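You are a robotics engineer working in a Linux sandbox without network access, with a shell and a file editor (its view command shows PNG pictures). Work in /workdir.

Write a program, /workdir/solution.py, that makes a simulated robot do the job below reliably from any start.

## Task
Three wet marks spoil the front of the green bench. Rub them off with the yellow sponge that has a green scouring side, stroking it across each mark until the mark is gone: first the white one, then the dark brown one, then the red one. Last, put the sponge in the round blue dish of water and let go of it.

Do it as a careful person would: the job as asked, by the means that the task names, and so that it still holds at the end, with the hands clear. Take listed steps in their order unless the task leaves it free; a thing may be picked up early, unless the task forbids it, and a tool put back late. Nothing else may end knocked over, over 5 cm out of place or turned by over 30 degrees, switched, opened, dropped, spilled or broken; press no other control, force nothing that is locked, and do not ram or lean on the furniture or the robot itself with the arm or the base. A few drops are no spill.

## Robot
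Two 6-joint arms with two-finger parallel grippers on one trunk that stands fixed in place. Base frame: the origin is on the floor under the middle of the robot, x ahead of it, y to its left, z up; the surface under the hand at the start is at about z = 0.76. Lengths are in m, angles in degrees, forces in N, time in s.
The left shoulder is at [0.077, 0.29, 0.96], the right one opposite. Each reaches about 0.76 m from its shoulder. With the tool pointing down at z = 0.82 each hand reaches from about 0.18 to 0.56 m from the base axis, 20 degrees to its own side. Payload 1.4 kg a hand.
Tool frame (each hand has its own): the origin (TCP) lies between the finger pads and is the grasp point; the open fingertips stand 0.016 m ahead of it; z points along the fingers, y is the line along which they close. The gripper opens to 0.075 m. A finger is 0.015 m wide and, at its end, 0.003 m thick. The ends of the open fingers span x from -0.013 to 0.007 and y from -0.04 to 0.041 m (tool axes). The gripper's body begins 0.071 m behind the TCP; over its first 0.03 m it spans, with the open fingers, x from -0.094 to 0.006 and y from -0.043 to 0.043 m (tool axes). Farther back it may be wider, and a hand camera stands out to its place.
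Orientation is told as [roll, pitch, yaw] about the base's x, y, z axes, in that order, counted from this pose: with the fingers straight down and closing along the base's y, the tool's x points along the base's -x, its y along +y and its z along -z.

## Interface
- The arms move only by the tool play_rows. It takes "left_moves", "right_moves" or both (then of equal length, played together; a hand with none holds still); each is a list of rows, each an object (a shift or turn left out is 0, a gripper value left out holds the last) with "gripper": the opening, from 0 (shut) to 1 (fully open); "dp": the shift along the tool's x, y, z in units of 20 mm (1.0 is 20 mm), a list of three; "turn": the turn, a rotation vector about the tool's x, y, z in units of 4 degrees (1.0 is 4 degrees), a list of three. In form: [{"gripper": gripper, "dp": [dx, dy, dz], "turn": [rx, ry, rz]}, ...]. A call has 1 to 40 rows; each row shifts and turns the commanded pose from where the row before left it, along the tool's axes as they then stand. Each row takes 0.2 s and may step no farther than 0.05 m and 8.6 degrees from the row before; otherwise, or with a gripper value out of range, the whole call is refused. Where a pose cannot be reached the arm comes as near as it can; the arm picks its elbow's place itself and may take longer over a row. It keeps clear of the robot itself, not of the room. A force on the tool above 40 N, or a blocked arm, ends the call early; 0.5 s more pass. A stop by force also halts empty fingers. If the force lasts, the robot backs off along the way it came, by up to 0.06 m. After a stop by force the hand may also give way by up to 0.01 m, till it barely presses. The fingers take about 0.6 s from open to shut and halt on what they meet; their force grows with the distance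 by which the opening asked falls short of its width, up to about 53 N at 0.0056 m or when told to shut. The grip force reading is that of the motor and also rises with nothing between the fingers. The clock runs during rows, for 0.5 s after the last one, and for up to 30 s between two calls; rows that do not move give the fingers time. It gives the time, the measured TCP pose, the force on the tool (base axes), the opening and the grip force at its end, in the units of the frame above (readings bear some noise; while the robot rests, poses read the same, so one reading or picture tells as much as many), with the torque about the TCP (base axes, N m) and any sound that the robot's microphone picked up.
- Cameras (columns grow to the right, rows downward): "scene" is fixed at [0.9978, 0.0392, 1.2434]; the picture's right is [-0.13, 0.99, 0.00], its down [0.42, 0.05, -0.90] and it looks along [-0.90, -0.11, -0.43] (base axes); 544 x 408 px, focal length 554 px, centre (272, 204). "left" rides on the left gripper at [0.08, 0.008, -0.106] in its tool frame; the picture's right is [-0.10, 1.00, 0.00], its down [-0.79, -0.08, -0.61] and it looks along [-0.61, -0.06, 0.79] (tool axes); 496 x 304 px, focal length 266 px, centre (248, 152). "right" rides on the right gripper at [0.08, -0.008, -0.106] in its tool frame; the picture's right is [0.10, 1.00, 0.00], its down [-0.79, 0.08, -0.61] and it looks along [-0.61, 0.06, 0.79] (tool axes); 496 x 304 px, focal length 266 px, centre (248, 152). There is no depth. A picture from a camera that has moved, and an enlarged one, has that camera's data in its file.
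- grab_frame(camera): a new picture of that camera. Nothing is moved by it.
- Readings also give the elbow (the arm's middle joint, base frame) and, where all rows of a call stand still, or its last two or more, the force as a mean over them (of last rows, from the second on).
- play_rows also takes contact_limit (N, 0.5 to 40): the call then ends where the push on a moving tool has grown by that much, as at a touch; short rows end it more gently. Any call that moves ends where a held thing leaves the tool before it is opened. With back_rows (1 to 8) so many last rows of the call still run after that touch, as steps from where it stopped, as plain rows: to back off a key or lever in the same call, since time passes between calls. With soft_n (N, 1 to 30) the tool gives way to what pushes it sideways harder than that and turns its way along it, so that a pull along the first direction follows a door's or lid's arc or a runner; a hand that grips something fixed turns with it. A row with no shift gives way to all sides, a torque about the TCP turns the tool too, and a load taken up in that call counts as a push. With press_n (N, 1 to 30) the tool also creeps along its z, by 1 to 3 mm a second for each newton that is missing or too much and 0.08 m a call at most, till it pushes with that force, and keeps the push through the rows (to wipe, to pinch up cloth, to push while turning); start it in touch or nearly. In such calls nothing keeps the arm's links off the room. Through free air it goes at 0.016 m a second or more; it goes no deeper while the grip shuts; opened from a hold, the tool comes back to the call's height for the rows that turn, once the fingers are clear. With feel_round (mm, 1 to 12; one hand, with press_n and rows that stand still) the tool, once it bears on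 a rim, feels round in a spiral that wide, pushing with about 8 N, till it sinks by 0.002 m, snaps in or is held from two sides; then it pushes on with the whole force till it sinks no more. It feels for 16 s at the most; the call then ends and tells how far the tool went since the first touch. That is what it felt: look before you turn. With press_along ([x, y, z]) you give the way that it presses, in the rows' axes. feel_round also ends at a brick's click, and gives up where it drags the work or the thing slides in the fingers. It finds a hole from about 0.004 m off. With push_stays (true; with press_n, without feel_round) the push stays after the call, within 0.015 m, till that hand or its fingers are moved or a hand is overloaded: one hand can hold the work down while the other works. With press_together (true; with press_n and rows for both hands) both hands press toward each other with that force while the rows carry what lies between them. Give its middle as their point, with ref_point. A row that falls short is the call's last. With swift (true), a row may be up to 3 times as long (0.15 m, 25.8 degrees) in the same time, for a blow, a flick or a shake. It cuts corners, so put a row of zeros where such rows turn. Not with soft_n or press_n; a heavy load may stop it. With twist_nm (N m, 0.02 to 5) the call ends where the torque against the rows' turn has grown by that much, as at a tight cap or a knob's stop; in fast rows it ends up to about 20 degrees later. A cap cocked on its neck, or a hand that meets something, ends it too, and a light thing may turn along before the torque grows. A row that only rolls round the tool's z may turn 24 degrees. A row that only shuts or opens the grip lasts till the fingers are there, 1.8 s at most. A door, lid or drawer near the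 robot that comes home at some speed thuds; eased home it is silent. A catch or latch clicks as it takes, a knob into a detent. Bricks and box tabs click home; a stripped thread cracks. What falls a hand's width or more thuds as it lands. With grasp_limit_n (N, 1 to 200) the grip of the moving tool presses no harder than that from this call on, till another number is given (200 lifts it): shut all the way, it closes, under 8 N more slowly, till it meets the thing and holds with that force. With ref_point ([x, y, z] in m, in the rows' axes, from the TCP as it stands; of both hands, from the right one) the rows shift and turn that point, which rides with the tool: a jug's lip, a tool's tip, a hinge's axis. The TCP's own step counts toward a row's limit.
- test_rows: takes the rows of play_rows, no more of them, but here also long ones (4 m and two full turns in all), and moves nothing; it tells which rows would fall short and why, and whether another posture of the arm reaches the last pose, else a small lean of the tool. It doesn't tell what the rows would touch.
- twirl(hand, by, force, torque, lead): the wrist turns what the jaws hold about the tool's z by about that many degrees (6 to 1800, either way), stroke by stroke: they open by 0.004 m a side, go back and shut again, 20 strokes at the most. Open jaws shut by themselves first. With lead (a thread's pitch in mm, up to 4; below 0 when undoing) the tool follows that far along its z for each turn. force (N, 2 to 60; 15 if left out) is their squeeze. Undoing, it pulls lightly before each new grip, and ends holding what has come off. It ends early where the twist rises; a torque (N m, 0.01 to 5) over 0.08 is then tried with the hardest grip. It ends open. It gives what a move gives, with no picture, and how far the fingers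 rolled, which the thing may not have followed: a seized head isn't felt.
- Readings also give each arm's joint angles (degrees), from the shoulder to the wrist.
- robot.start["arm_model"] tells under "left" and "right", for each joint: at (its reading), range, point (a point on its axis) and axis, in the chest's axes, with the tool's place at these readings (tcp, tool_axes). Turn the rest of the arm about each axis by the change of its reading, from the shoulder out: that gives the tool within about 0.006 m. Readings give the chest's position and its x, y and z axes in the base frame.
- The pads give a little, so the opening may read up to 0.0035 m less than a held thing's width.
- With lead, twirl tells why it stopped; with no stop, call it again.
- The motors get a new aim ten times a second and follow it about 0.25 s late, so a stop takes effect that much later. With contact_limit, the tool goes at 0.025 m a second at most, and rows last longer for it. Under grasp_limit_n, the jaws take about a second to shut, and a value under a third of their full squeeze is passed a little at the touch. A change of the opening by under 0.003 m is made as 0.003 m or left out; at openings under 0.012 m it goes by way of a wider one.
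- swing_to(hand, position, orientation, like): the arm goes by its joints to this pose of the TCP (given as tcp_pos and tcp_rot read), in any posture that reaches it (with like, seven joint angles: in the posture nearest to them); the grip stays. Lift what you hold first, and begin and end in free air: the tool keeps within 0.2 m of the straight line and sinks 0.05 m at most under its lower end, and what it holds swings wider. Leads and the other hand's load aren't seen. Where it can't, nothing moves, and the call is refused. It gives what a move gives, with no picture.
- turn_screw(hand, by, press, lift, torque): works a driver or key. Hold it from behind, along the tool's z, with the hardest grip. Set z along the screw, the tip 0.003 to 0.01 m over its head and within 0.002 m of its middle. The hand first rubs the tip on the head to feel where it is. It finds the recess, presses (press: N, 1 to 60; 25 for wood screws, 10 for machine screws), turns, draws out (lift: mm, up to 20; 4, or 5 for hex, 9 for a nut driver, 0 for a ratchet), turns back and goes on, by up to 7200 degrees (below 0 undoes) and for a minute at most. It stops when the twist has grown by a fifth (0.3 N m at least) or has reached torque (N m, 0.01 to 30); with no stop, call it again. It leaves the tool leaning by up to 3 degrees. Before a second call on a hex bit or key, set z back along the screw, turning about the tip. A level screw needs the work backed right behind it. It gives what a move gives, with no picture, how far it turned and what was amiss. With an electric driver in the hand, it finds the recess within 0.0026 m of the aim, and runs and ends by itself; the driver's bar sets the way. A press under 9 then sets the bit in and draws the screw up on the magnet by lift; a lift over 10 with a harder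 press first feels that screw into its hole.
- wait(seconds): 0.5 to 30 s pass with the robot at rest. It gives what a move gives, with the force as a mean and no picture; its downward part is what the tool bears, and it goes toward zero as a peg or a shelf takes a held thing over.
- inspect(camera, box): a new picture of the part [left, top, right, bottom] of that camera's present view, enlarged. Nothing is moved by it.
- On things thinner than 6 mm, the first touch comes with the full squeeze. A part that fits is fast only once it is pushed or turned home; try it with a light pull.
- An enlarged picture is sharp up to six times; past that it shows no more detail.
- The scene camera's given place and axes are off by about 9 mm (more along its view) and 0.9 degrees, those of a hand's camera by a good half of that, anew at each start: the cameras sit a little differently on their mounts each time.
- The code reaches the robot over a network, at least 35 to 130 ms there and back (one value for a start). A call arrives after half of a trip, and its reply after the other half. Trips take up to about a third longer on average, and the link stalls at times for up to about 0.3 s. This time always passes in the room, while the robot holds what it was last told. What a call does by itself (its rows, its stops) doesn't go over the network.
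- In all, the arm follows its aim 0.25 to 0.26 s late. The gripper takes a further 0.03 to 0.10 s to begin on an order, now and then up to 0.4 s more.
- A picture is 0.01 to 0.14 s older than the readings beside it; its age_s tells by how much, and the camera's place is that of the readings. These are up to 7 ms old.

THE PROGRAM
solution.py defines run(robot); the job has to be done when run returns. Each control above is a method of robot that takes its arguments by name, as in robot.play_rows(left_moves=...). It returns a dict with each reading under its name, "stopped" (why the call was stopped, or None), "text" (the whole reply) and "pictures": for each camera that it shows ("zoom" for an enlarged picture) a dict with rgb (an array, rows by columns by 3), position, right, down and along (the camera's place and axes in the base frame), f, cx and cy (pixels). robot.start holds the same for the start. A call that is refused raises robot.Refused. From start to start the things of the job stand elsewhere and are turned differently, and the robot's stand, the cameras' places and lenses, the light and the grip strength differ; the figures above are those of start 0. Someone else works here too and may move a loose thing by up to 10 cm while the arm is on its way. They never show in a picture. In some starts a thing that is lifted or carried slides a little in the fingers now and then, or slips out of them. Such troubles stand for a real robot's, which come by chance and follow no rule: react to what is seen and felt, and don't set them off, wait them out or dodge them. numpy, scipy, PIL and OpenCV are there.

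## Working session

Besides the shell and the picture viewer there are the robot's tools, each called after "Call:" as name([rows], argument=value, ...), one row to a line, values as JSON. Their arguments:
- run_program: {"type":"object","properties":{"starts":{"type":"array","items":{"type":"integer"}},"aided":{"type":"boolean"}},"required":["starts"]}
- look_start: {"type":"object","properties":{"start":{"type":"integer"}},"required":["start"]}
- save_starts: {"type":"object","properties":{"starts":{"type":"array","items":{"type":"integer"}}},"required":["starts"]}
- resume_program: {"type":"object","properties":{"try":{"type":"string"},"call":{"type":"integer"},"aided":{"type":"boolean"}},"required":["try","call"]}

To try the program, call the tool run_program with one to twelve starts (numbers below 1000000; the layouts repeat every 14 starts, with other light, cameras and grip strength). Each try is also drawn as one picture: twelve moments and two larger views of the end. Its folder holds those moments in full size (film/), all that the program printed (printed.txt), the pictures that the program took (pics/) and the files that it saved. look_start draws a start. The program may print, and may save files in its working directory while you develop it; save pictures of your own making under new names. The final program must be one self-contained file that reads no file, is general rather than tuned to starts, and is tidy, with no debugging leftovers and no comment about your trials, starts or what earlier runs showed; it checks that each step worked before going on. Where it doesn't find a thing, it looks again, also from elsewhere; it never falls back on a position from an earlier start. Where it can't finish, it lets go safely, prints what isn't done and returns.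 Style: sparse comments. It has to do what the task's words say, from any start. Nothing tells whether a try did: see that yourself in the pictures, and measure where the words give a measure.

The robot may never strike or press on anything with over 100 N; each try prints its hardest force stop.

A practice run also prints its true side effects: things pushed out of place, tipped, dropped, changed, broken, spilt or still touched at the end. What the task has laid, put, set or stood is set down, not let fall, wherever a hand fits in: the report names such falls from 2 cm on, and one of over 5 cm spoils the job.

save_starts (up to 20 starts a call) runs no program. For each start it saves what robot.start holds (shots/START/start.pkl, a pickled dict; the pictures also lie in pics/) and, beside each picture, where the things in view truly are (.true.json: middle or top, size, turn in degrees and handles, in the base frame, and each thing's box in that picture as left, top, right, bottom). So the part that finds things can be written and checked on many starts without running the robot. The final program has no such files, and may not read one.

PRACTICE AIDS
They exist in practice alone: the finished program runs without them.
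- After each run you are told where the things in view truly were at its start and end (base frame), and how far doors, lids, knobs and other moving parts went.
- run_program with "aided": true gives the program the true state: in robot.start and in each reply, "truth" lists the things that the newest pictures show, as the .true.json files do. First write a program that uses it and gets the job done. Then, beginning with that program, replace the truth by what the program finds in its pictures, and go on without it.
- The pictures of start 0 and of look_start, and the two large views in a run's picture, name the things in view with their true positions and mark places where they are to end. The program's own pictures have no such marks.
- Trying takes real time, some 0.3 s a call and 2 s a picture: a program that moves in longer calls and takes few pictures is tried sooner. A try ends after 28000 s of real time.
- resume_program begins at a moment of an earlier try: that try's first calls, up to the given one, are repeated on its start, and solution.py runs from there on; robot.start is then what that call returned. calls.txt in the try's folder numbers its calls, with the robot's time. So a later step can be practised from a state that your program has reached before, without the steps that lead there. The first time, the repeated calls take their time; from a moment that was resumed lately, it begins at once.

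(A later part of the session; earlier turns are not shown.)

```bash
cd /workdir && ls && cmp solution.py final_v2.py && echo same && cat dev/check.py && ls -d */041_* 041_* 2>/dev/null | head -20
```

```text
build.py
dev
final_v1.py
final_v2.py
pics
runs
shots
solution.py
src
start0
same
"""Top-down patches of each mark before and after, from the pics/ folder of any run."""
import sys,glob,json,os,cv2,numpy as np
sys.path.insert(0,'/workdir')
from PIL import Image
def load(p):
    j=json.load(open(p[:-4]+'.json')); d={k:np.array(v) if isinstance(v,list) else v for k,v in j.items()}
    d['rgb']=np.array(Image.open(p).convert('RGB')); return d
def project(pic,P):
    d=P-pic['position']; z=np.maximum(d@pic['along'],1e-3)
    return np.stack([pic['cx']+pic['f']*(d@pic['right'])/z,pic['cy']+pic['f']*(d@pic['down'])/z],-1)
rows=[]
for d in sys.argv[2:]:
    F=sorted(glob.glob(f'runs/{d}/pics/*.png'),key=lambda p:int(os.path.basename(p).split('_')[0]))
    groups=[];cur=[]
    for p in F:
        if 'zoom' in p: cur.append(p)
        elif 'scene' not in p and cur: groups.append(cur); cur=[]
    if cur: groups.append(cur)
    ims=[]
    for g in groups:
        for p in ([g[0],g[-1]] if len(g)>1 else g):
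            pic=load(p); h,w=pic['rgb'].shape[:2]
            if len(g)>4 or p==groups[-1][-1]:
                r=pic['along']+((w/2-pic['cx'])*pic['right']+(h*.56-pic['cy'])*pic['down'])/pic['f']
                c=pic['position']+r*(0.76-pic['position'][2])/r[2]
                x,y=np.meshgrid(np.linspace(-.11,.11,250),np.linspace(-.11,.11,250),indexing='ij')
                uv=(project(pic,np.stack([x+c[0],y+c[1],x*0+.76],-1))-.5).astype(np.float32)
                im=cv2.remap(pic['rgb'],uv[...,0],uv[...,1],cv2.INTER_LINEAR)[...,::-1].copy()
                cv2.putText(im,d[9:]+' '+os.path.basename(p)[:3],(2,14),0,.5,(0,255,255),1); ims.append(im)
    rows.append(ims)
W=max(map(len,rows))
cv2.imwrite(sys.argv[1],np.vstack([np.hstack(r+[r[0]*0]*(W-len(r))) for r in rows]))
runs/041_start2002
runs/041_start2003
runs/041_start2004
runs/041_start2005
runs/041_start2006
runs/041_start2007
runs/041_start2008
runs/041_start2009
runs/041_start2010
runs/041_start2011
runs/041_start2012
runs/041_start2013
```

```bash
cd /workdir && python dev/check.py /tmp/chkA.png 041_start2002 041_start2003 041_start2004 041_start2005 && python dev/check.py /tmp/chkB.png 041_start2006 041_start2007 041_start2008 041_start2009 && python dev/check.py /tmp/chkC.png 041_start2010 041_start2011 041_start2012 041_start2013; cat runs/041_start2006/printed.txt
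```

```text
setback: the sponge has moved
done: white
done: brown
done: red
done: dish
```

View /tmp/chkA.png

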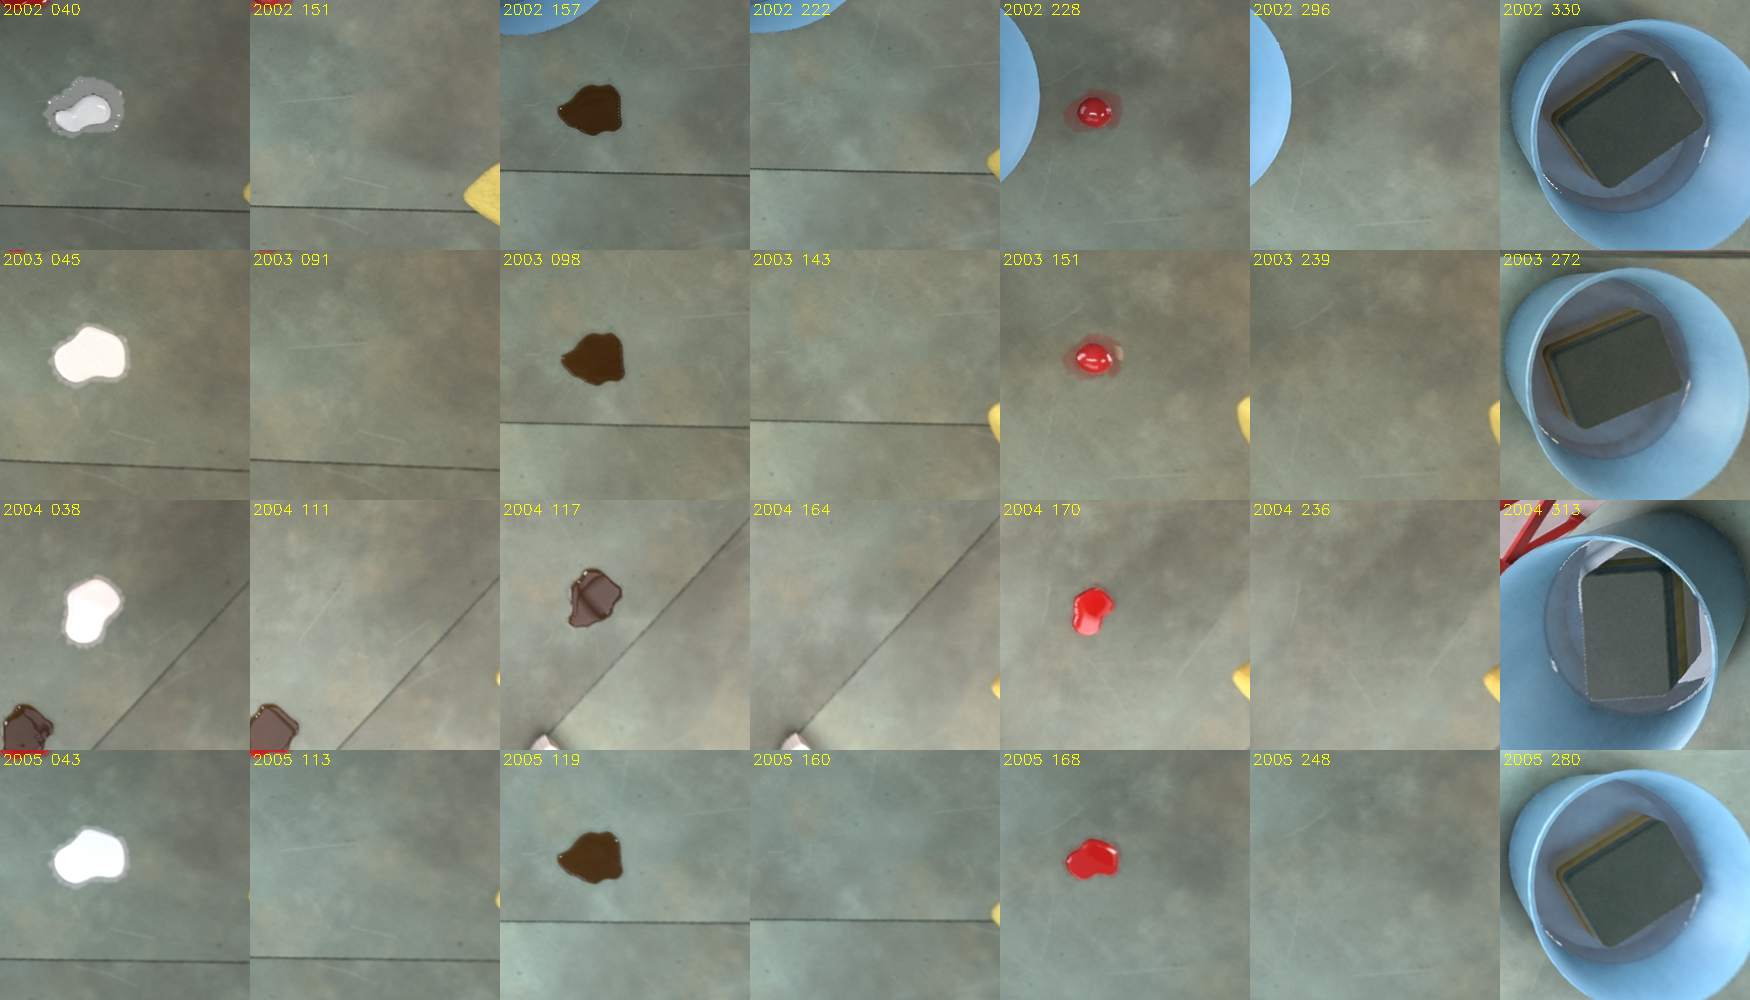

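View /tmp/chkB.png

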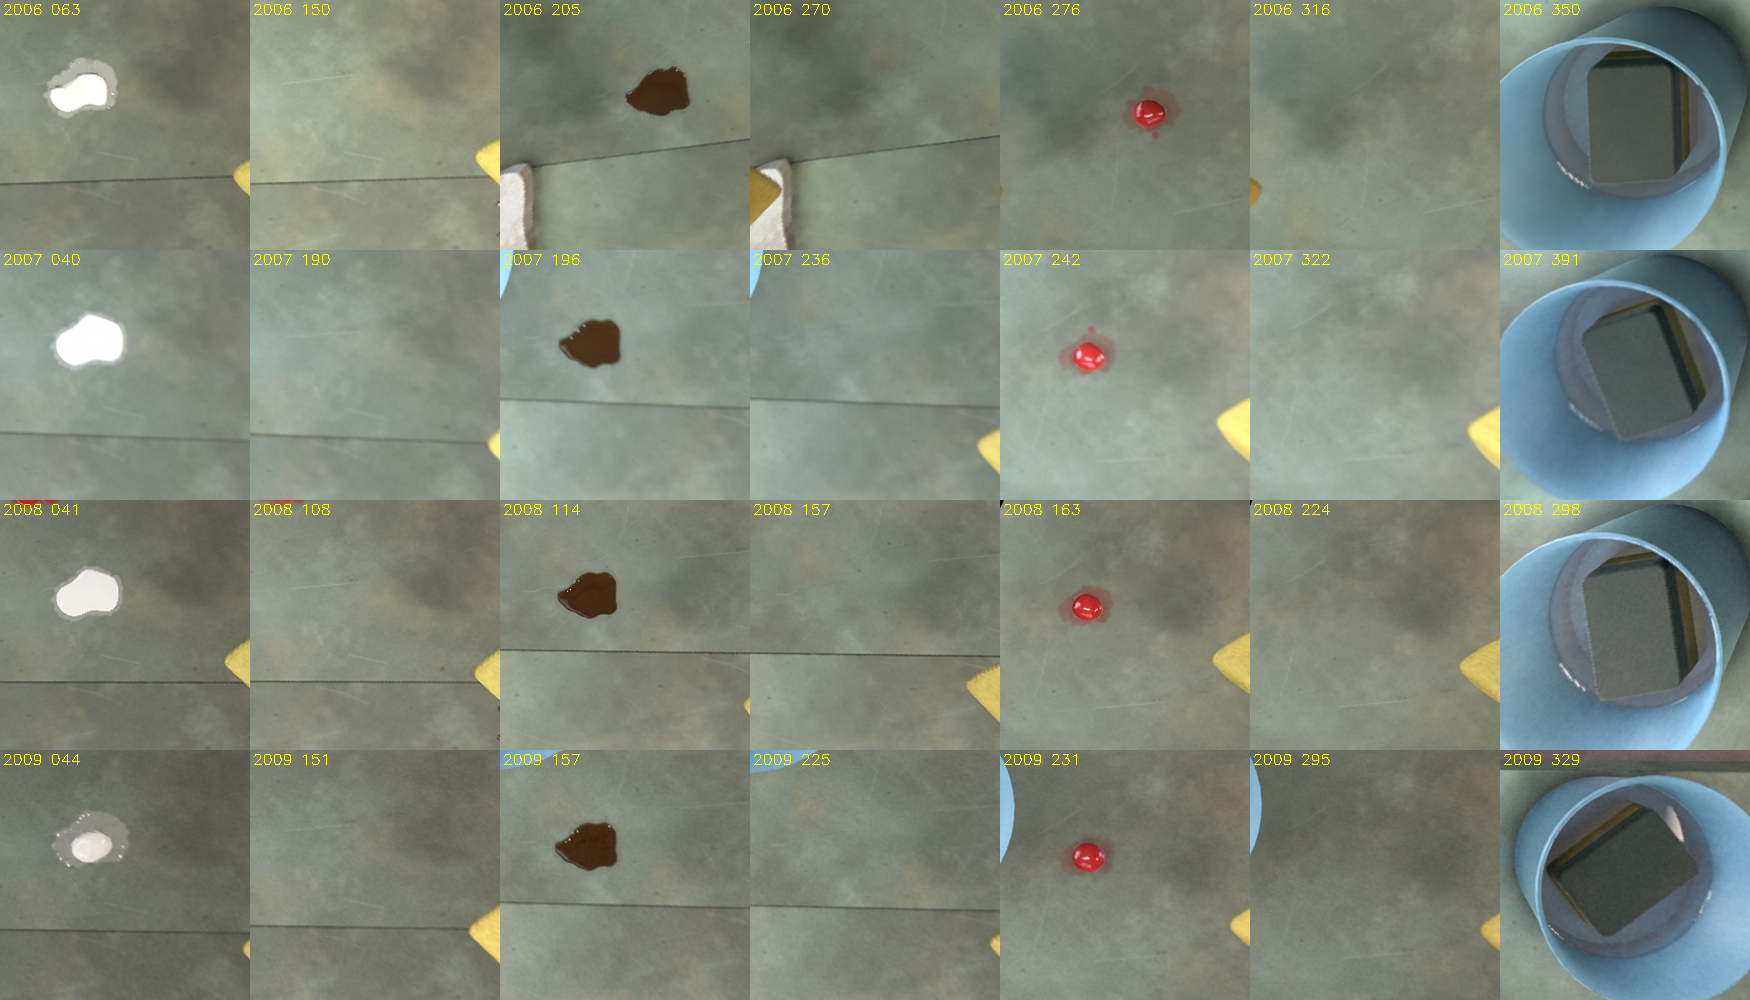

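View /tmp/chkC.png

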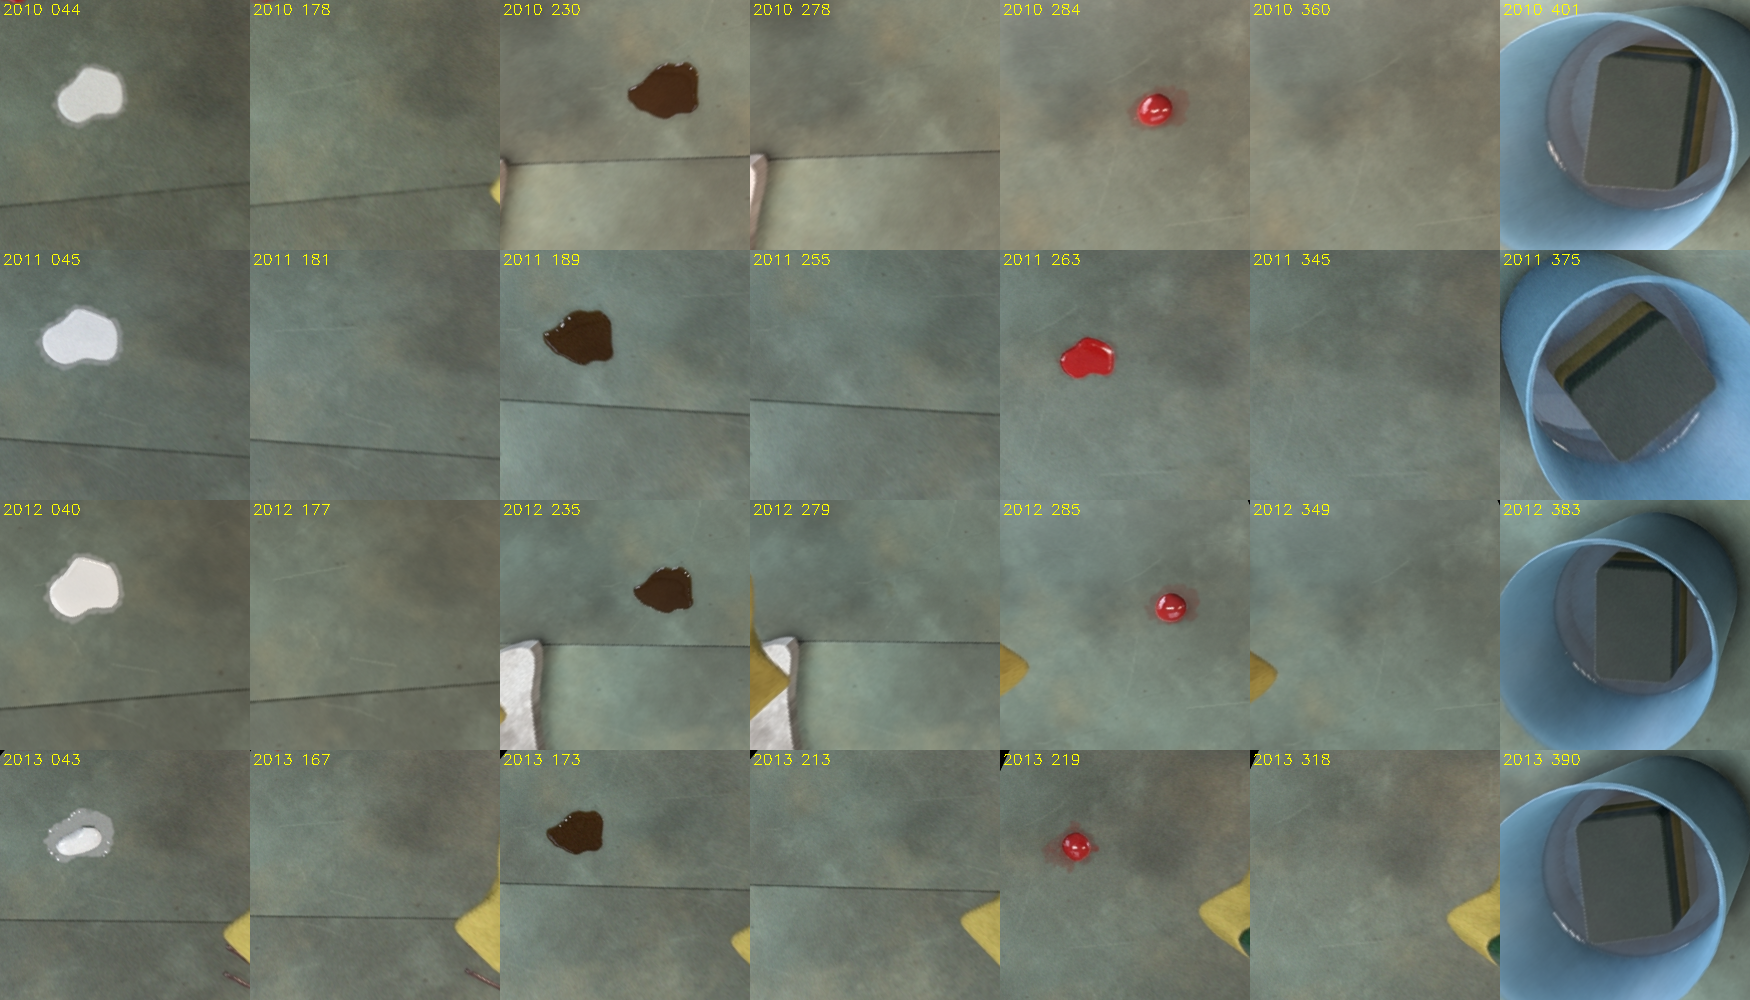

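```bash
cd /workdir && ls runs/041_start2006 && ls runs/041_start2006/pics | grep png | head -50 | tr '\n' ' ' && head -60 runs/041_start2006/calls.txt | cut -c1-160
```

```text
calls.txt
film
film.png
pics
printed.txt
solution.py
000_left.png 000_right.png 000_scene.png 002_left.png 004_left.png 007_right.png 009_right.png 010_scene.png 011_scene.png 016_left.png 018_left.png 021_left.png 023_left.png 025_left.png 027_left.png 030_left.png 032_scene.png 034_left.png 037_left.png 040_left.png 043_left.png 046_left.png 048_left.png 050_left.png 052_left.png 056_left.png 058_left.png 062_right.png 063_zoom.png 065_zoom.png 068_zoom.png 075_zoom.png 086_zoom.png 087_scene.png 089_zoom.png 096_zoom.png 106_zoom.png 107_scene.png 109_zoom.png 116_zoom.png 126_zoom.png 127_scene.png 130_zoom.png 137_zoom.png 150_zoom.png 151_scene.png 168_left.png 170_left.png 177_right.png 179_right.png 1 2.4 s play_rows
2 2.5 s grab_frame
3 4.3 s play_rows
4 4.3 s grab_frame
5 6.2 s play_rows
6 6.2 s grab_frame
7 8.4 s play_rows
8 8.5 s grab_frame
9 8.7 s grab_frame
10 9.1 s grab_frame
11 11.5 s play_rows
12 13.5 s play_rows
13 14.5 s play_rows
14 14.6 s grab_frame
15 18.3 s play_rows
16 18.4 s grab_frame
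17 19.9 s play_rows
18 19.9 s grab_frame
19 21.4 s play_rows
20 21.4 s grab_frame
21 22.7 s play_rows
22 22.8 s grab_frame
23 23.8 s play_rows
24 23.9 s grab_frame
25 25.3 s play_rows
26 25.4 s grab_frame
27 27.2 s play_rows
28 27.3 s grab_frame
29 29.5 s play_rows
30 29.6 s grab_frame
31 34.2 s play_rows
32 34.2 s grab_frame
33 35.7 s play_rows
34 36.5 s play_rows
35 36.5 s grab_frame
36 38.0 s play_rows
37 38.8 s play_rows
38 38.8 s grab_frame
39 40.1 s play_rows
40 40.1 s grab_frame
41 41.6 s play_rows
42 41.7 s grab_frame
43 42.5 s play_rows
44 42.6 s grab_frame
45 43.5 s play_rows
46 43.6 s grab_frame
47 45.5 s play_rows
48 46.7 s play_rows
49 46.8 s grab_frame
50 48.2 s play_rows
51 49.3 s grab_frame
52 51.1 s play_rows
53 54.0 s play_rows
54 54.0 s grab_frame
55 54.2 s inspect
56 55.8 s play_rows
57 55.9 s inspect
58 56.7 s play_rows
59 56.8 s inspect
60 58.0 s play_rows
```

```bash
cd /workdir && sed -n 1,480p solution.py
```

```text
"""Rub three wet marks off the bench with the sponge, then leave the sponge in the dish.

One hand holds the sponge, leaning outward for reach. The other hand's camera watches
from a fixed place, so sponge and target are compared in the same view.
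"""
from contextlib import suppress
from itertools import product

import cv2
import numpy as np
from scipy.optimize import least_squares
from scipy.spatial.transform import Rotation

BENCH_Z = 0.76
AREA = (0.18, 0.80, -0.52, 0.52)
BENCH_RGB = np.array([133.0, 139.0, 127.0])
ORDER = ("white", "brown", "red")
SPONGE = (0.0945, 0.0622, 0.031)
SCOURER = 0.0064
DISH_RIM, DISH_FOOT, DISH_HEIGHT = 0.087, 0.070, 0.054
EYE = np.array([0.08, 0.0, -0.106])
FINGERTIPS = np.array([[0.005, -0.04, 0.016], [0.005, 0.04, 0.016]])
GRIP_Z = BENCH_Z + 0.0265
SQUEEZE = 0.4
PRESS = 0.017
TILTS = (20, 30, 40)

# Balls (x, y, z, radius in the tool frame) round the parts of the hand that hang low
HAND = np.array([[0.087, 0, -0.115, 0.018], [0.04, 0, -0.1, 0.01], [-0.015, 0, -0.075, 0.025]])
# Camera place and the points it looks at, for the left hand; mirrored for the right
SURVEY = (((0.2, 0.22, 1.12), ((0.42, 0.17, BENCH_Z), (0.55, 0.03, BENCH_Z))),
          ((0.33, 0.2, 1.15), ((0.5, 0.3, BENCH_Z), (0.65, 0.12, BENCH_Z), (0.42, 0.0, BENCH_Z))),
          ((0.2, 0.38, 1.1), ((0.35, 0.3, BENCH_Z), (0.6, 0.35, BENCH_Z), (0.5, 0.05, BENCH_Z))))
# Places of the watching camera: back from, aside of and above what it watches
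WATCH_FROM = ((0.16, 0.27, 0.35), (0.08, 0.3, 0.33), (0.0, 0.31, 0.33), (0.26, 0.25, 0.3))
# Stages of the grasp: ahead of and above the sponge's middle
APPROACH = ((-0.1, 0.09), (-0.08, 0.05), (-0.073, 0.016), (-0.04, 0.013), (0.0, 0.011))
# Paths of the sponge, ahead and left of a spot. Its wide end comes down on the spot, since
# the pinched middle would push drops aside.
TO_AND_FRO = ((0.02, 0), (-0.03, 0), (0.028, 0), (-0.03, 0), (0.02, 0))
ALL_OVER = ((0.02, 0), (-0.028, 0), (-0.028, 0.02), (0.028, 0.02), (0.028, -0.02), (-0.028, -0.02),
            (-0.028, 0), (0.02, 0))
# First guess at how far the command must lead the hand in strokes ahead, left, back and right
LEADS = np.array([[-0.004, 0, 0.005, 0, 2, 0], [-0.014, 0.015, 0, 3, 5, 0],
                  [-0.028, 0, -0.003, 0, 7, 0], [-0.014, -0.015, 0, -3, 5, 0]])
TOOL_DOWN = np.diag([-1.0, 1.0, -1.0])


class Trouble(Exception):
    """A step went wrong and may be tried again."""


# ---------------------------------------------------------------- geometry

def turn(roll=0.0, pitch=0.0, yaw=0.0):
    return Rotation.from_euler("xyz", [roll, pitch, yaw], degrees=True).as_matrix()


def angles(matrix):
    return Rotation.from_matrix(matrix).as_euler("xyz", degrees=True)


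def stance(place, z, heading, tilt):
    """A tool pose as [x, y, z, roll, pitch, yaw], leaning outward by tilt."""
    return np.array([place[0], place[1], z, 0.0, -tilt, heading])


def tool_axes(pose):
    return turn(*pose[3:]) @ TOOL_DOWN


def shifted(pose, ahead=0.0, left=0.0, up=0.0):
    return pose + np.r_[turn(yaw=pose[5]) @ [ahead, left, up], 0, 0, 0]


def bearing(v):
    return np.degrees(np.arctan2(v[1], v[0]))


def wrap(angle, period=360):
    return (angle + period / 2) % period - period / 2


def apart(a, b):
    return np.linalg.norm(np.asarray(a)[..., :2] - np.asarray(b)[..., :2], axis=-1)


def at_height(p, z):
    return np.array([p[0], p[1], z])


def project(pic, points):
    d = np.asarray(points, float) - pic["position"]
    depth = np.maximum(d @ pic["along"], 1e-3)
    return np.stack([pic["cx"] + pic["f"] * (d @ pic["right"]) / depth,
                     pic["cy"] + pic["f"] * (d @ pic["down"]) / depth], -1)


def ray(pic, uv):
    return pic["along"] + ((uv[0] - pic["cx"]) * pic["right"]
                           + (uv[1] - pic["cy"]) * pic["down"]) / pic["f"]


def on_level(origin, direction, z):
    return origin + direction * (z - origin[2]) / min(direction[2], -1e-3)


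def in_area(p):
    return AREA[0] < p[0] < AREA[1] and AREA[2] < p[1] < AREA[3]


def overlap(a, b):
    return (a & b).sum() / max(1, (a | b).sum())


def rounded_slab(low, high, low_edge, high_edge, corner=0.0078):
    points = []
    for z, edge, inward in ((low, low_edge, 1), (high, high_edge, -1)):
        for b in np.radians([0, 45, 90]):
            radius = corner - edge * (1 - np.sin(b))
            for k, (sx, sy) in enumerate(((1, 1), (-1, 1), (-1, -1), (1, -1))):
                for a in np.radians([0, 30, 60, 90]) + k * np.pi / 2:
                    points.append([sx * (SPONGE[0] / 2 - corner) + radius * np.cos(a),
                                   sy * (SPONGE[1] / 2 - corner) + radius * np.sin(a),
                                   z + inward * edge * (1 - np.cos(b))])
    return np.array(points)


def pinched(slab):
    """The two convex halves of a slab that is squeezed in its middle."""
    end = slab[slab[:, 0] > 0]
    half = np.r_[end, end * [0.55, 0.9, 1], end * [0, 0.5, 1]]
    return half, half * [-1, 1, 1]


def circle(radius, z=0.0, n=48):
    a = np.linspace(0, 2 * np.pi, n, endpoint=False)
    return np.c_[radius * np.cos(a), radius * np.sin(a), np.full(n, z)]


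SEAM = SPONGE[2] / 2 - SCOURER
WHOLE = rounded_slab(-SPONGE[2] / 2, SPONGE[2] / 2, 0.0035, 0.001)
GREEN_PART = rounded_slab(SEAM, SPONGE[2] / 2, 0.0001, 0.001)
YELLOW_PART = rounded_slab(-SPONGE[2] / 2, SEAM, 0.0035, 0.0001)
DISH = np.r_[circle(DISH_RIM), circle(DISH_FOOT, -DISH_HEIGHT)]


# ---------------------------------------------------------------- vision

def morph(mask, operation, size):
    kernel = np.ones((size, size), np.uint8)
    return cv2.morphologyEx(mask.astype(np.uint8), operation, kernel) > 0


def grow(mask, size):
    return morph(mask, cv2.MORPH_DILATE, size)


def tidy(mask, size):
    return morph(morph(mask, cv2.MORPH_CLOSE, 3), cv2.MORPH_OPEN, size)


def blobs(mask, least):
    n, labels, stats, _ = cv2.connectedComponentsWithStats(mask.astype(np.uint8))
    order = 1 + np.argsort(-stats[1:, cv2.CC_STAT_AREA])
    return [labels == k for k in order[:40] if stats[k, cv2.CC_STAT_AREA] >= least]


def middle(mask):
    return np.array([columns.mean(), rows.mean()]) + 0.5


def at_border(mask):
    return mask[[0, -1]].any() or mask[:, [0, -1]].any()


def filled_hull(uv, shape):
    drawn = np.zeros(shape, np.uint8)
    cv2.fillConvexPoly(drawn, cv2.convexHull(uv.clip(-5000, 5000).astype(np.int32)), 1)
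    return drawn > 0


class Balance:
    """Takes out a camera's colour cast, going by the bench in its first pictures."""

    def __init__(self):
        self.samples = []

    def learn(self, pic):
        x, y = np.mgrid[0.36:0.64:0.005, -0.35:0.35:0.005].reshape(2, -1)
        uv = project(pic, np.c_[x, y, np.full(x.size, BENCH_Z)])
        u, v = uv[((uv >= 0) & (uv < pic["rgb"].shape[1::-1])).all(1)].astype(int).T
        if len(u) > 500:
            log = np.log(cv2.blur(pic["rgb"], (5, 5))[v, u] + 1.0)
            log = log[log[:, 1] > np.percentile(log[:, 1], 70) - 0.45]
            hue = log - log[:, 1:2]
            usual = np.argsort(np.abs(hue - np.median(hue, 0)).max(1))[:2 * len(hue) // 3]
            self.samples.append(np.median(hue[usual], 0) + np.median(log[usual, 1]))

    def __call__(self, pic):
        if len(self.samples) < 2:
            self.learn(pic)
        gain = BENCH_RGB / np.exp(np.mean(self.samples, 0)) if self.samples else np.ones(3)
        return {**pic, "rgb": np.minimum(pic["rgb"] * gain, 255 * min(1, *gain)).astype(np.uint8)}


class Colours:
    """Log colour ratios of a picture, which hardly change with the light."""

    def __init__(self, pic):
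        self.log = np.log(cv2.GaussianBlur(pic["rgb"].astype(np.float32), (0, 0), 0.8) + 6)
        r, g, b = np.moveaxis(self.log, 2, 0)
        top = self.log.max(2)
        self.greenness = g - (r + b) / 2
        self.greenish = (g - r > 0.03) & (g - b > 0.03)
        overexposed = r > r.max() - 0.06
        self.yellow = (np.minimum(r, g) - b > 0.45 - 0.25 * overexposed) & (g - r < 0.1) & (r - g < 0.29)
        self.green = (self.greenness > 0.23) & (g - r >= 0.1) & (g - b > 0.1)
        self.blue = (b - r > 0.2) & (3 * b - 2 * g - r > 0.27) & (g - r > 0.1)
        grey = (top < np.log(100)) & (top - self.log.min(2) < 0.2) & (self.greenness < 0.015)
        self.metal = morph(grey, cv2.MORPH_OPEN, 5)


def contour(mask, keep):
    """Up to about 120 points on the border of a mask, where keep is set."""
    found = cv2.findContours(mask.astype(np.uint8), cv2.RETR_EXTERNAL, cv2.CHAIN_APPROX_NONE)[0]
    if not found:
        return np.zeros((0, 2)), 0.0
    border = np.concatenate(found)[:, 0]
    inner = np.zeros_like(keep)
    inner[2:-2, 2:-2] = keep[2:-2, 2:-2]
    free = inner[border[:, 1], border[:, 0]]
    return border[free][::max(1, len(border) // 120)] + 0.5, free.mean()


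def outside(pic, solid, points):
    """Pixel distance of border points from the outline of a convex solid."""
    uv = project(pic, solid)
    hull = uv[cv2.convexHull(uv.astype(np.float32), returnPoints=False)[:, 0]]
    edge = np.roll(hull, -1, 0) - hull
    normal = edge[:, ::-1] * [1, -1] / (np.linalg.norm(edge, axis=1)[:, None] + 1e-9)
    return (points @ normal.T - (hull * normal).sum(1)).max(1) + 0.45


def sponge_mask(pic, colours):
    """Pixels of the sponge: yellow beside deep green, plus the paler sheen of its top."""
    c, parts = colours, []
    for blob in blobs(tidy(c.yellow | c.green, 3), 120):
        score = min(2 * (blob & c.yellow).sum(), 4 * (blob & c.green).sum())
        place = on_level(pic["position"], ray(pic, middle(blob)), BENCH_Z + 0.02)
        if score > 15 and in_area(place):
            parts.append((score, blob, place))
    if not parts:
        return None
    place = max(parts, key=lambda part: part[0])[2]
    seed = np.any([blob for _, blob, p in parts if apart(p, place) < 0.11], 0)
    distance = cv2.distanceTransform((~seed).astype(np.uint8), cv2.DIST_L2, 3) / np.sqrt(seed.sum())
    around = c.greenness[(distance > 0.05) & (distance < 1) & ~c.metal]
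    base = np.percentile(around, 45) if around.size else 0.05
    top = (c.greenness > base + 0.05) & c.greenish & (distance < 1.5) & ~c.yellow
    core = c.greenness[morph(top, cv2.MORPH_ERODE, 5)]
    if core.size:
        top &= c.greenness > base + 0.5 * (np.percentile(core, 30) - base)
    parts = [b for b in blobs(tidy(c.yellow | top, 5), 20) if (b & seed).any()]
    return np.any(parts, 0) if parts else None


class Sponge:
    """Pose of the sponge in one picture; axes has its length as x and the bench normal as z."""
    LIES = {"flat": (0, 2), "flipped": (180, 2), "edge": (90, 1)}

    def __init__(self, pic, colours, mask, lie, guess, known_axes=None):
        c = colours
        self.lie = lie
        roll, standing = self.LIES[lie]
        self.level = BENCH_Z + SPONGE[standing] / 2
        clear = ~grow(c.metal & ~mask, 9)
        by_yellow = grow(c.yellow & mask, 3)
        outline, self.seen = contour(mask, clear if known_axes is None else clear & by_yellow)
        seam, _ = contour(morph(mask & ~c.yellow, cv2.MORPH_OPEN, 3), clear & by_yellow)
        prior = np.eye(3) if known_axes is None else known_axes
        slack = [0.04, 0.04, 1e3] if known_axes is None else [0.003] * 3

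        def misfit(v):
            body = Rotation.from_rotvec(v[3:]).as_matrix() @ start @ turn(roll)
            green_side = (pic["position"] - v[:3]) @ body[:, 2] > SEAM
            near = GREEN_PART if green_side else YELLOW_PART
            return np.r_[outside(pic, WHOLE @ body.T + v[:3], outline),
                         outside(pic, near @ body.T + v[:3], seam),
                         v[3:] / slack, (v[2] - self.level) / 0.02]

        start = prior @ turn(yaw=guess[1])
        fit = least_squares(misfit, np.r_[guess[0], 0, 0, 0], loss="soft_l1",
                            x_scale=[0.01] * 3 + [0.1] * 3, max_nfev=40)
        self.centre = fit.x[:3]
        self.axes = Rotation.from_rotvec(fit.x[3:]).as_matrix() @ start
        self.yaw = bearing(self.axes[:, 0])
        self.place = on_level(pic["position"], self.centre - pic["position"], self.level)
        drawn = project(pic, WHOLE @ (self.axes @ turn(roll)).T + self.centre)
        shown = filled_hull(drawn, mask.shape) & ~c.metal
        self.match = overlap(shown, mask)
        self.cost = fit.cost / max(len(outline), 1) + 5 * (1 - self.match)
        self.sound = (len(outline) > 20 and abs(self.centre[2] - self.level) < 0.07
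                      and self.axes[2, 2] > np.cos(np.radians(18)))


def find_sponge(pic):
    colours = Colours(pic)
    mask = sponge_mask(pic, colours)
    if mask is None:
        return None
    place = on_level(pic["position"], ray(pic, middle(mask)), BENCH_Z + 0.02)
    fits = []
    for lie in Sponge.LIES:
        yaws = range(0, 360 if lie == "edge" else 180, 45)
        fits += [Sponge(pic, colours, mask, lie, (place, yaw)) for yaw in yaws]
        best = min((f for f in fits if f.sound), key=lambda f: f.cost, default=None)
        if best and best.match > 0.9 and best.cost < 0.8:
            break
    return best if best and best.match > 0.65 and best.seen > 0.45 else None


def find_held_sponge(pic, lie, heading, near):
    """Middle of the pinched sponge, which is held at the height of the point near."""
    c = Colours(pic)

    def lifted(uv):
        return on_level(pic["position"], ray(pic, uv), near[2])

    parts = [b for b in blobs(tidy(c.yellow, 3), 60)
             if apart(lifted(middle(b)), near) < 0.13 and (grow(b, 9) & c.green).any()]
    if not parts:
        return None
    yellow, axes = np.any(parts, 0), turn(Sponge.LIES[lie][0], 0, heading)
    evidence = np.pad(np.where(yellow, 1, np.where(c.metal, 0, -0.5)).astype(np.float32), 60)
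    place = lifted(middle(yellow))
    for _ in range(3):
        band, cover = (np.any([filled_hull(project(pic, half @ axes.T + place), yellow.shape)
                               for half in pinched(part)], 0) for part in (YELLOW_PART, GREEN_PART))
        if lie == "flat":
            band &= ~cover
        scores = cv2.matchTemplate(evidence, band.astype(np.float32), cv2.TM_CCORR)
        place = lifted(project(pic, place) + cv2.minMaxLoc(scores)[3] - 60)
    return place if scores.max() > 0.2 * band.sum() else None


def find_dish(pic):
    """Middle of the dish's rim."""
    c, level = Colours(pic), BENCH_Z + DISH_HEIGHT
    clear = ~grow(c.metal | c.yellow | c.green, 9)
    parts = blobs(tidy(c.blue, 3), 200)[:6]
    places = [on_level(pic["position"], ray(pic, middle(p)), level - 0.02) for p in parts]
    for guess in filter(in_area, places[:3]):
        mask = np.any([p for p, q in zip(parts, places) if apart(q, guess) < 0.14], 0)
        within = morph(filled_hull(np.argwhere(mask)[:, ::-1], mask.shape), cv2.MORPH_ERODE, 7)
        outline, _ = contour(mask, clear & ~within)
        if len(outline) < 20:
            continue

        def misfit(v):
            solid = DISH @ Rotation.from_rotvec([v[3], v[4], 0]).as_matrix().T + v[:3]
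            return np.r_[outside(pic, solid, outline), v[3:] / 0.03, (v[2] - level) / 0.02]

        fit = least_squares(misfit, np.r_[guess[:2], level, 0, 0], loss="soft_l1", x_scale=0.01)
        sectors = {int(bearing(uv) // 30) for uv in outline - project(pic, fit.x[:3])}
        if np.median(np.abs(fit.fun)) < 1.5 and abs(fit.x[2] - level) < 0.06 and len(sectors) > 6:
            return on_level(pic["position"], fit.x[:3] - pic["position"], level)
    return None


def lies_in_dish(pic, dish):
    """Whether the sponge, dark with water, shows inside the rim and nowhere else."""
    c = Colours(pic)
    inside = filled_hull(project(pic, dish + circle(DISH_RIM - 0.005)), c.blue.shape)
    wet = inside & morph(c.log[..., 1] - c.log[..., 2] > -0.01, cv2.MORPH_OPEN, 5)
    dry = sponge_mask(pic, c)
    return wet.sum() > 0.12 * inside.sum() and (dry is None or (dry & ~inside).sum() < 0.03 * inside.sum())


class Patch:
    """A picture redrawn as the bench from above, in log colours."""

    def __init__(self, pic, area, cell):
        self.cell = cell
        x, y = np.meshgrid(np.arange(area[0], area[1], cell), np.arange(area[2], area[3], cell),
                           indexing="ij")
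        self.points = np.stack([x, y, np.full_like(x, BENCH_Z)], -1)
        self.uv = (project(pic, self.points) - 0.5).clip(-10, 5000).astype(np.float32)
        c = Colours(pic)
        things = np.zeros_like(c.metal)
        for blob in filter(at_border, blobs(grow(c.metal, 5), 100)):
            things |= blob
        for blob in blobs(tidy(c.blue, 5), 200):
            things |= filled_hull(np.argwhere(blob)[:, ::-1], blob.shape)
        sponge = sponge_mask(pic, c)
        if sponge is not None:
            things |= grow(sponge, 5)
        self.log = self.redraw(c.log)
        self.overexposed = self.log.min(2) > c.log.max() - 0.03
        self.free = self.redraw((~things).astype(np.float32)) > 0.99
        self.bench = self.free & (self.redraw(c.greenness) > 0)

    def redraw(self, image):
        return cv2.remap(image, self.uv[..., 0], self.uv[..., 1], cv2.INTER_LINEAR)

    def contrast(self, reach=0.1):
        """Log colour against the median of the bench around."""
        if self.bench.sum() < 50:
            return np.zeros_like(self.log)
        size = int(reach / self.cell) | 1
        weight = cv2.blur(self.bench.astype(np.float32), (size, size))[..., None]
        mean = cv2.blur(self.log * self.bench[..., None], (size, size))
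        mean = (mean + 1e-3 * np.median(self.log[self.bench], 0)) / (weight + 1e-3)
        filled = np.where(self.bench[..., None], self.log, mean)
        ground = cv2.medianBlur(((filled - 3) * 98).clip(0, 255).astype(np.uint8), size)
        return self.log - ((ground + 0.5) / 98 + 3).astype(np.float32)


def find_marks(pic):
    """List of (colour, place, whole) for the wet marks that a picture shows."""
    patch = Patch(pic, AREA, 0.002)
    patch.log[patch.overexposed] += 0.12
    d = patch.contrast()
    redder = d[..., 0] - d[..., 1]
    odd = patch.free & ((d.min(2) > 0.22) | (redder > 0.3) | ((redder > 0.11) & (d[..., 1] < -0.1)))
    marks = []
    for blob in blobs(tidy(odd, 5), 60):
        place = patch.points[blob].mean(0)
        ring = grow(blob, 15) & ~grow(blob, 7) & patch.free
        if ring.sum() < 80 or patch.bench[ring].mean() < 0.7:
            continue
        ground = np.median(patch.log[ring], 0)
        tint = np.median(patch.log[blob], 0) - ground
        alike = tidy(patch.free & ((patch.log - ground) @ tint > 0.55 * tint @ tint), 3)
        labels = cv2.connectedComponents(alike.astype(np.uint8))[1]
        spread = blob | (alike & np.isin(labels, labels[blob]))
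        if apart(patch.points[spread], place).max() > 0.06 or at_border(spread):
            continue
        r, g, b = tint
        reddest = np.median(patch.log[blob & (redder >= np.percentile(redder[blob], 75))], 0) - ground
        if reddest[0] - reddest[1] > 0.35 and reddest[0] > 0.05:
            colour = "red"
        elif min(r, g, b) > 0.2 and np.percentile(d[..., 1][grow(blob, 5)], 4) > -0.25:
            colour = "white"
        elif r - g > 0.1 and g < 0.1:
            colour = "brown"
        else:
            continue
        marks.append((colour, place, patch.free[grow(blob, 5)].mean() > 0.97))
    return marks


def tinted(contrast, limit):
    """Where the bench is paler, redder or yellower; shadows and seams are only darker."""
    r, g, b = np.moveaxis(cv2.GaussianBlur(contrast, (0, 0), 1.0), 2, 0)
    return (r + g + b > 3 * limit) | (r - g > 0.6 * limit) | (r - b > 1.2 * limit)


def specks(contrast):
    """Tiny pale drops."""
    fine, coarse = (cv2.GaussianBlur(contrast.mean(2), (0, 0), sigma) for sigma in (0.6, 3.0))
    return grow(fine - np.maximum(coarse, 0) > 0.13, 3)


class Stain:
    """Follows what is left of a mark through patches that were all taken from one view."""

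    def __init__(self, patch, place, others, untouched):
        distance = apart(patch.points, place)
        self.first = self.now = patch.contrast(0.06)
        self.unknown = distance < (0.045 if untouched else 0.065)
        fixtures = grow((tinted(self.first, 0.16) | specks(1.3 * self.first)) & ~self.unknown, 7)
        self.zone = (distance < 0.095) & ~fixtures & ~grow(~patch.free, 7)
        for other in others:
            self.zone &= apart(patch.points, other) > 0.045

    def remains(self, patch, rubbed):
        """The largest spot that is left, or None, and whether the last rubbing made a change."""
        before, self.now = self.now, patch.contrast(0.06)
```

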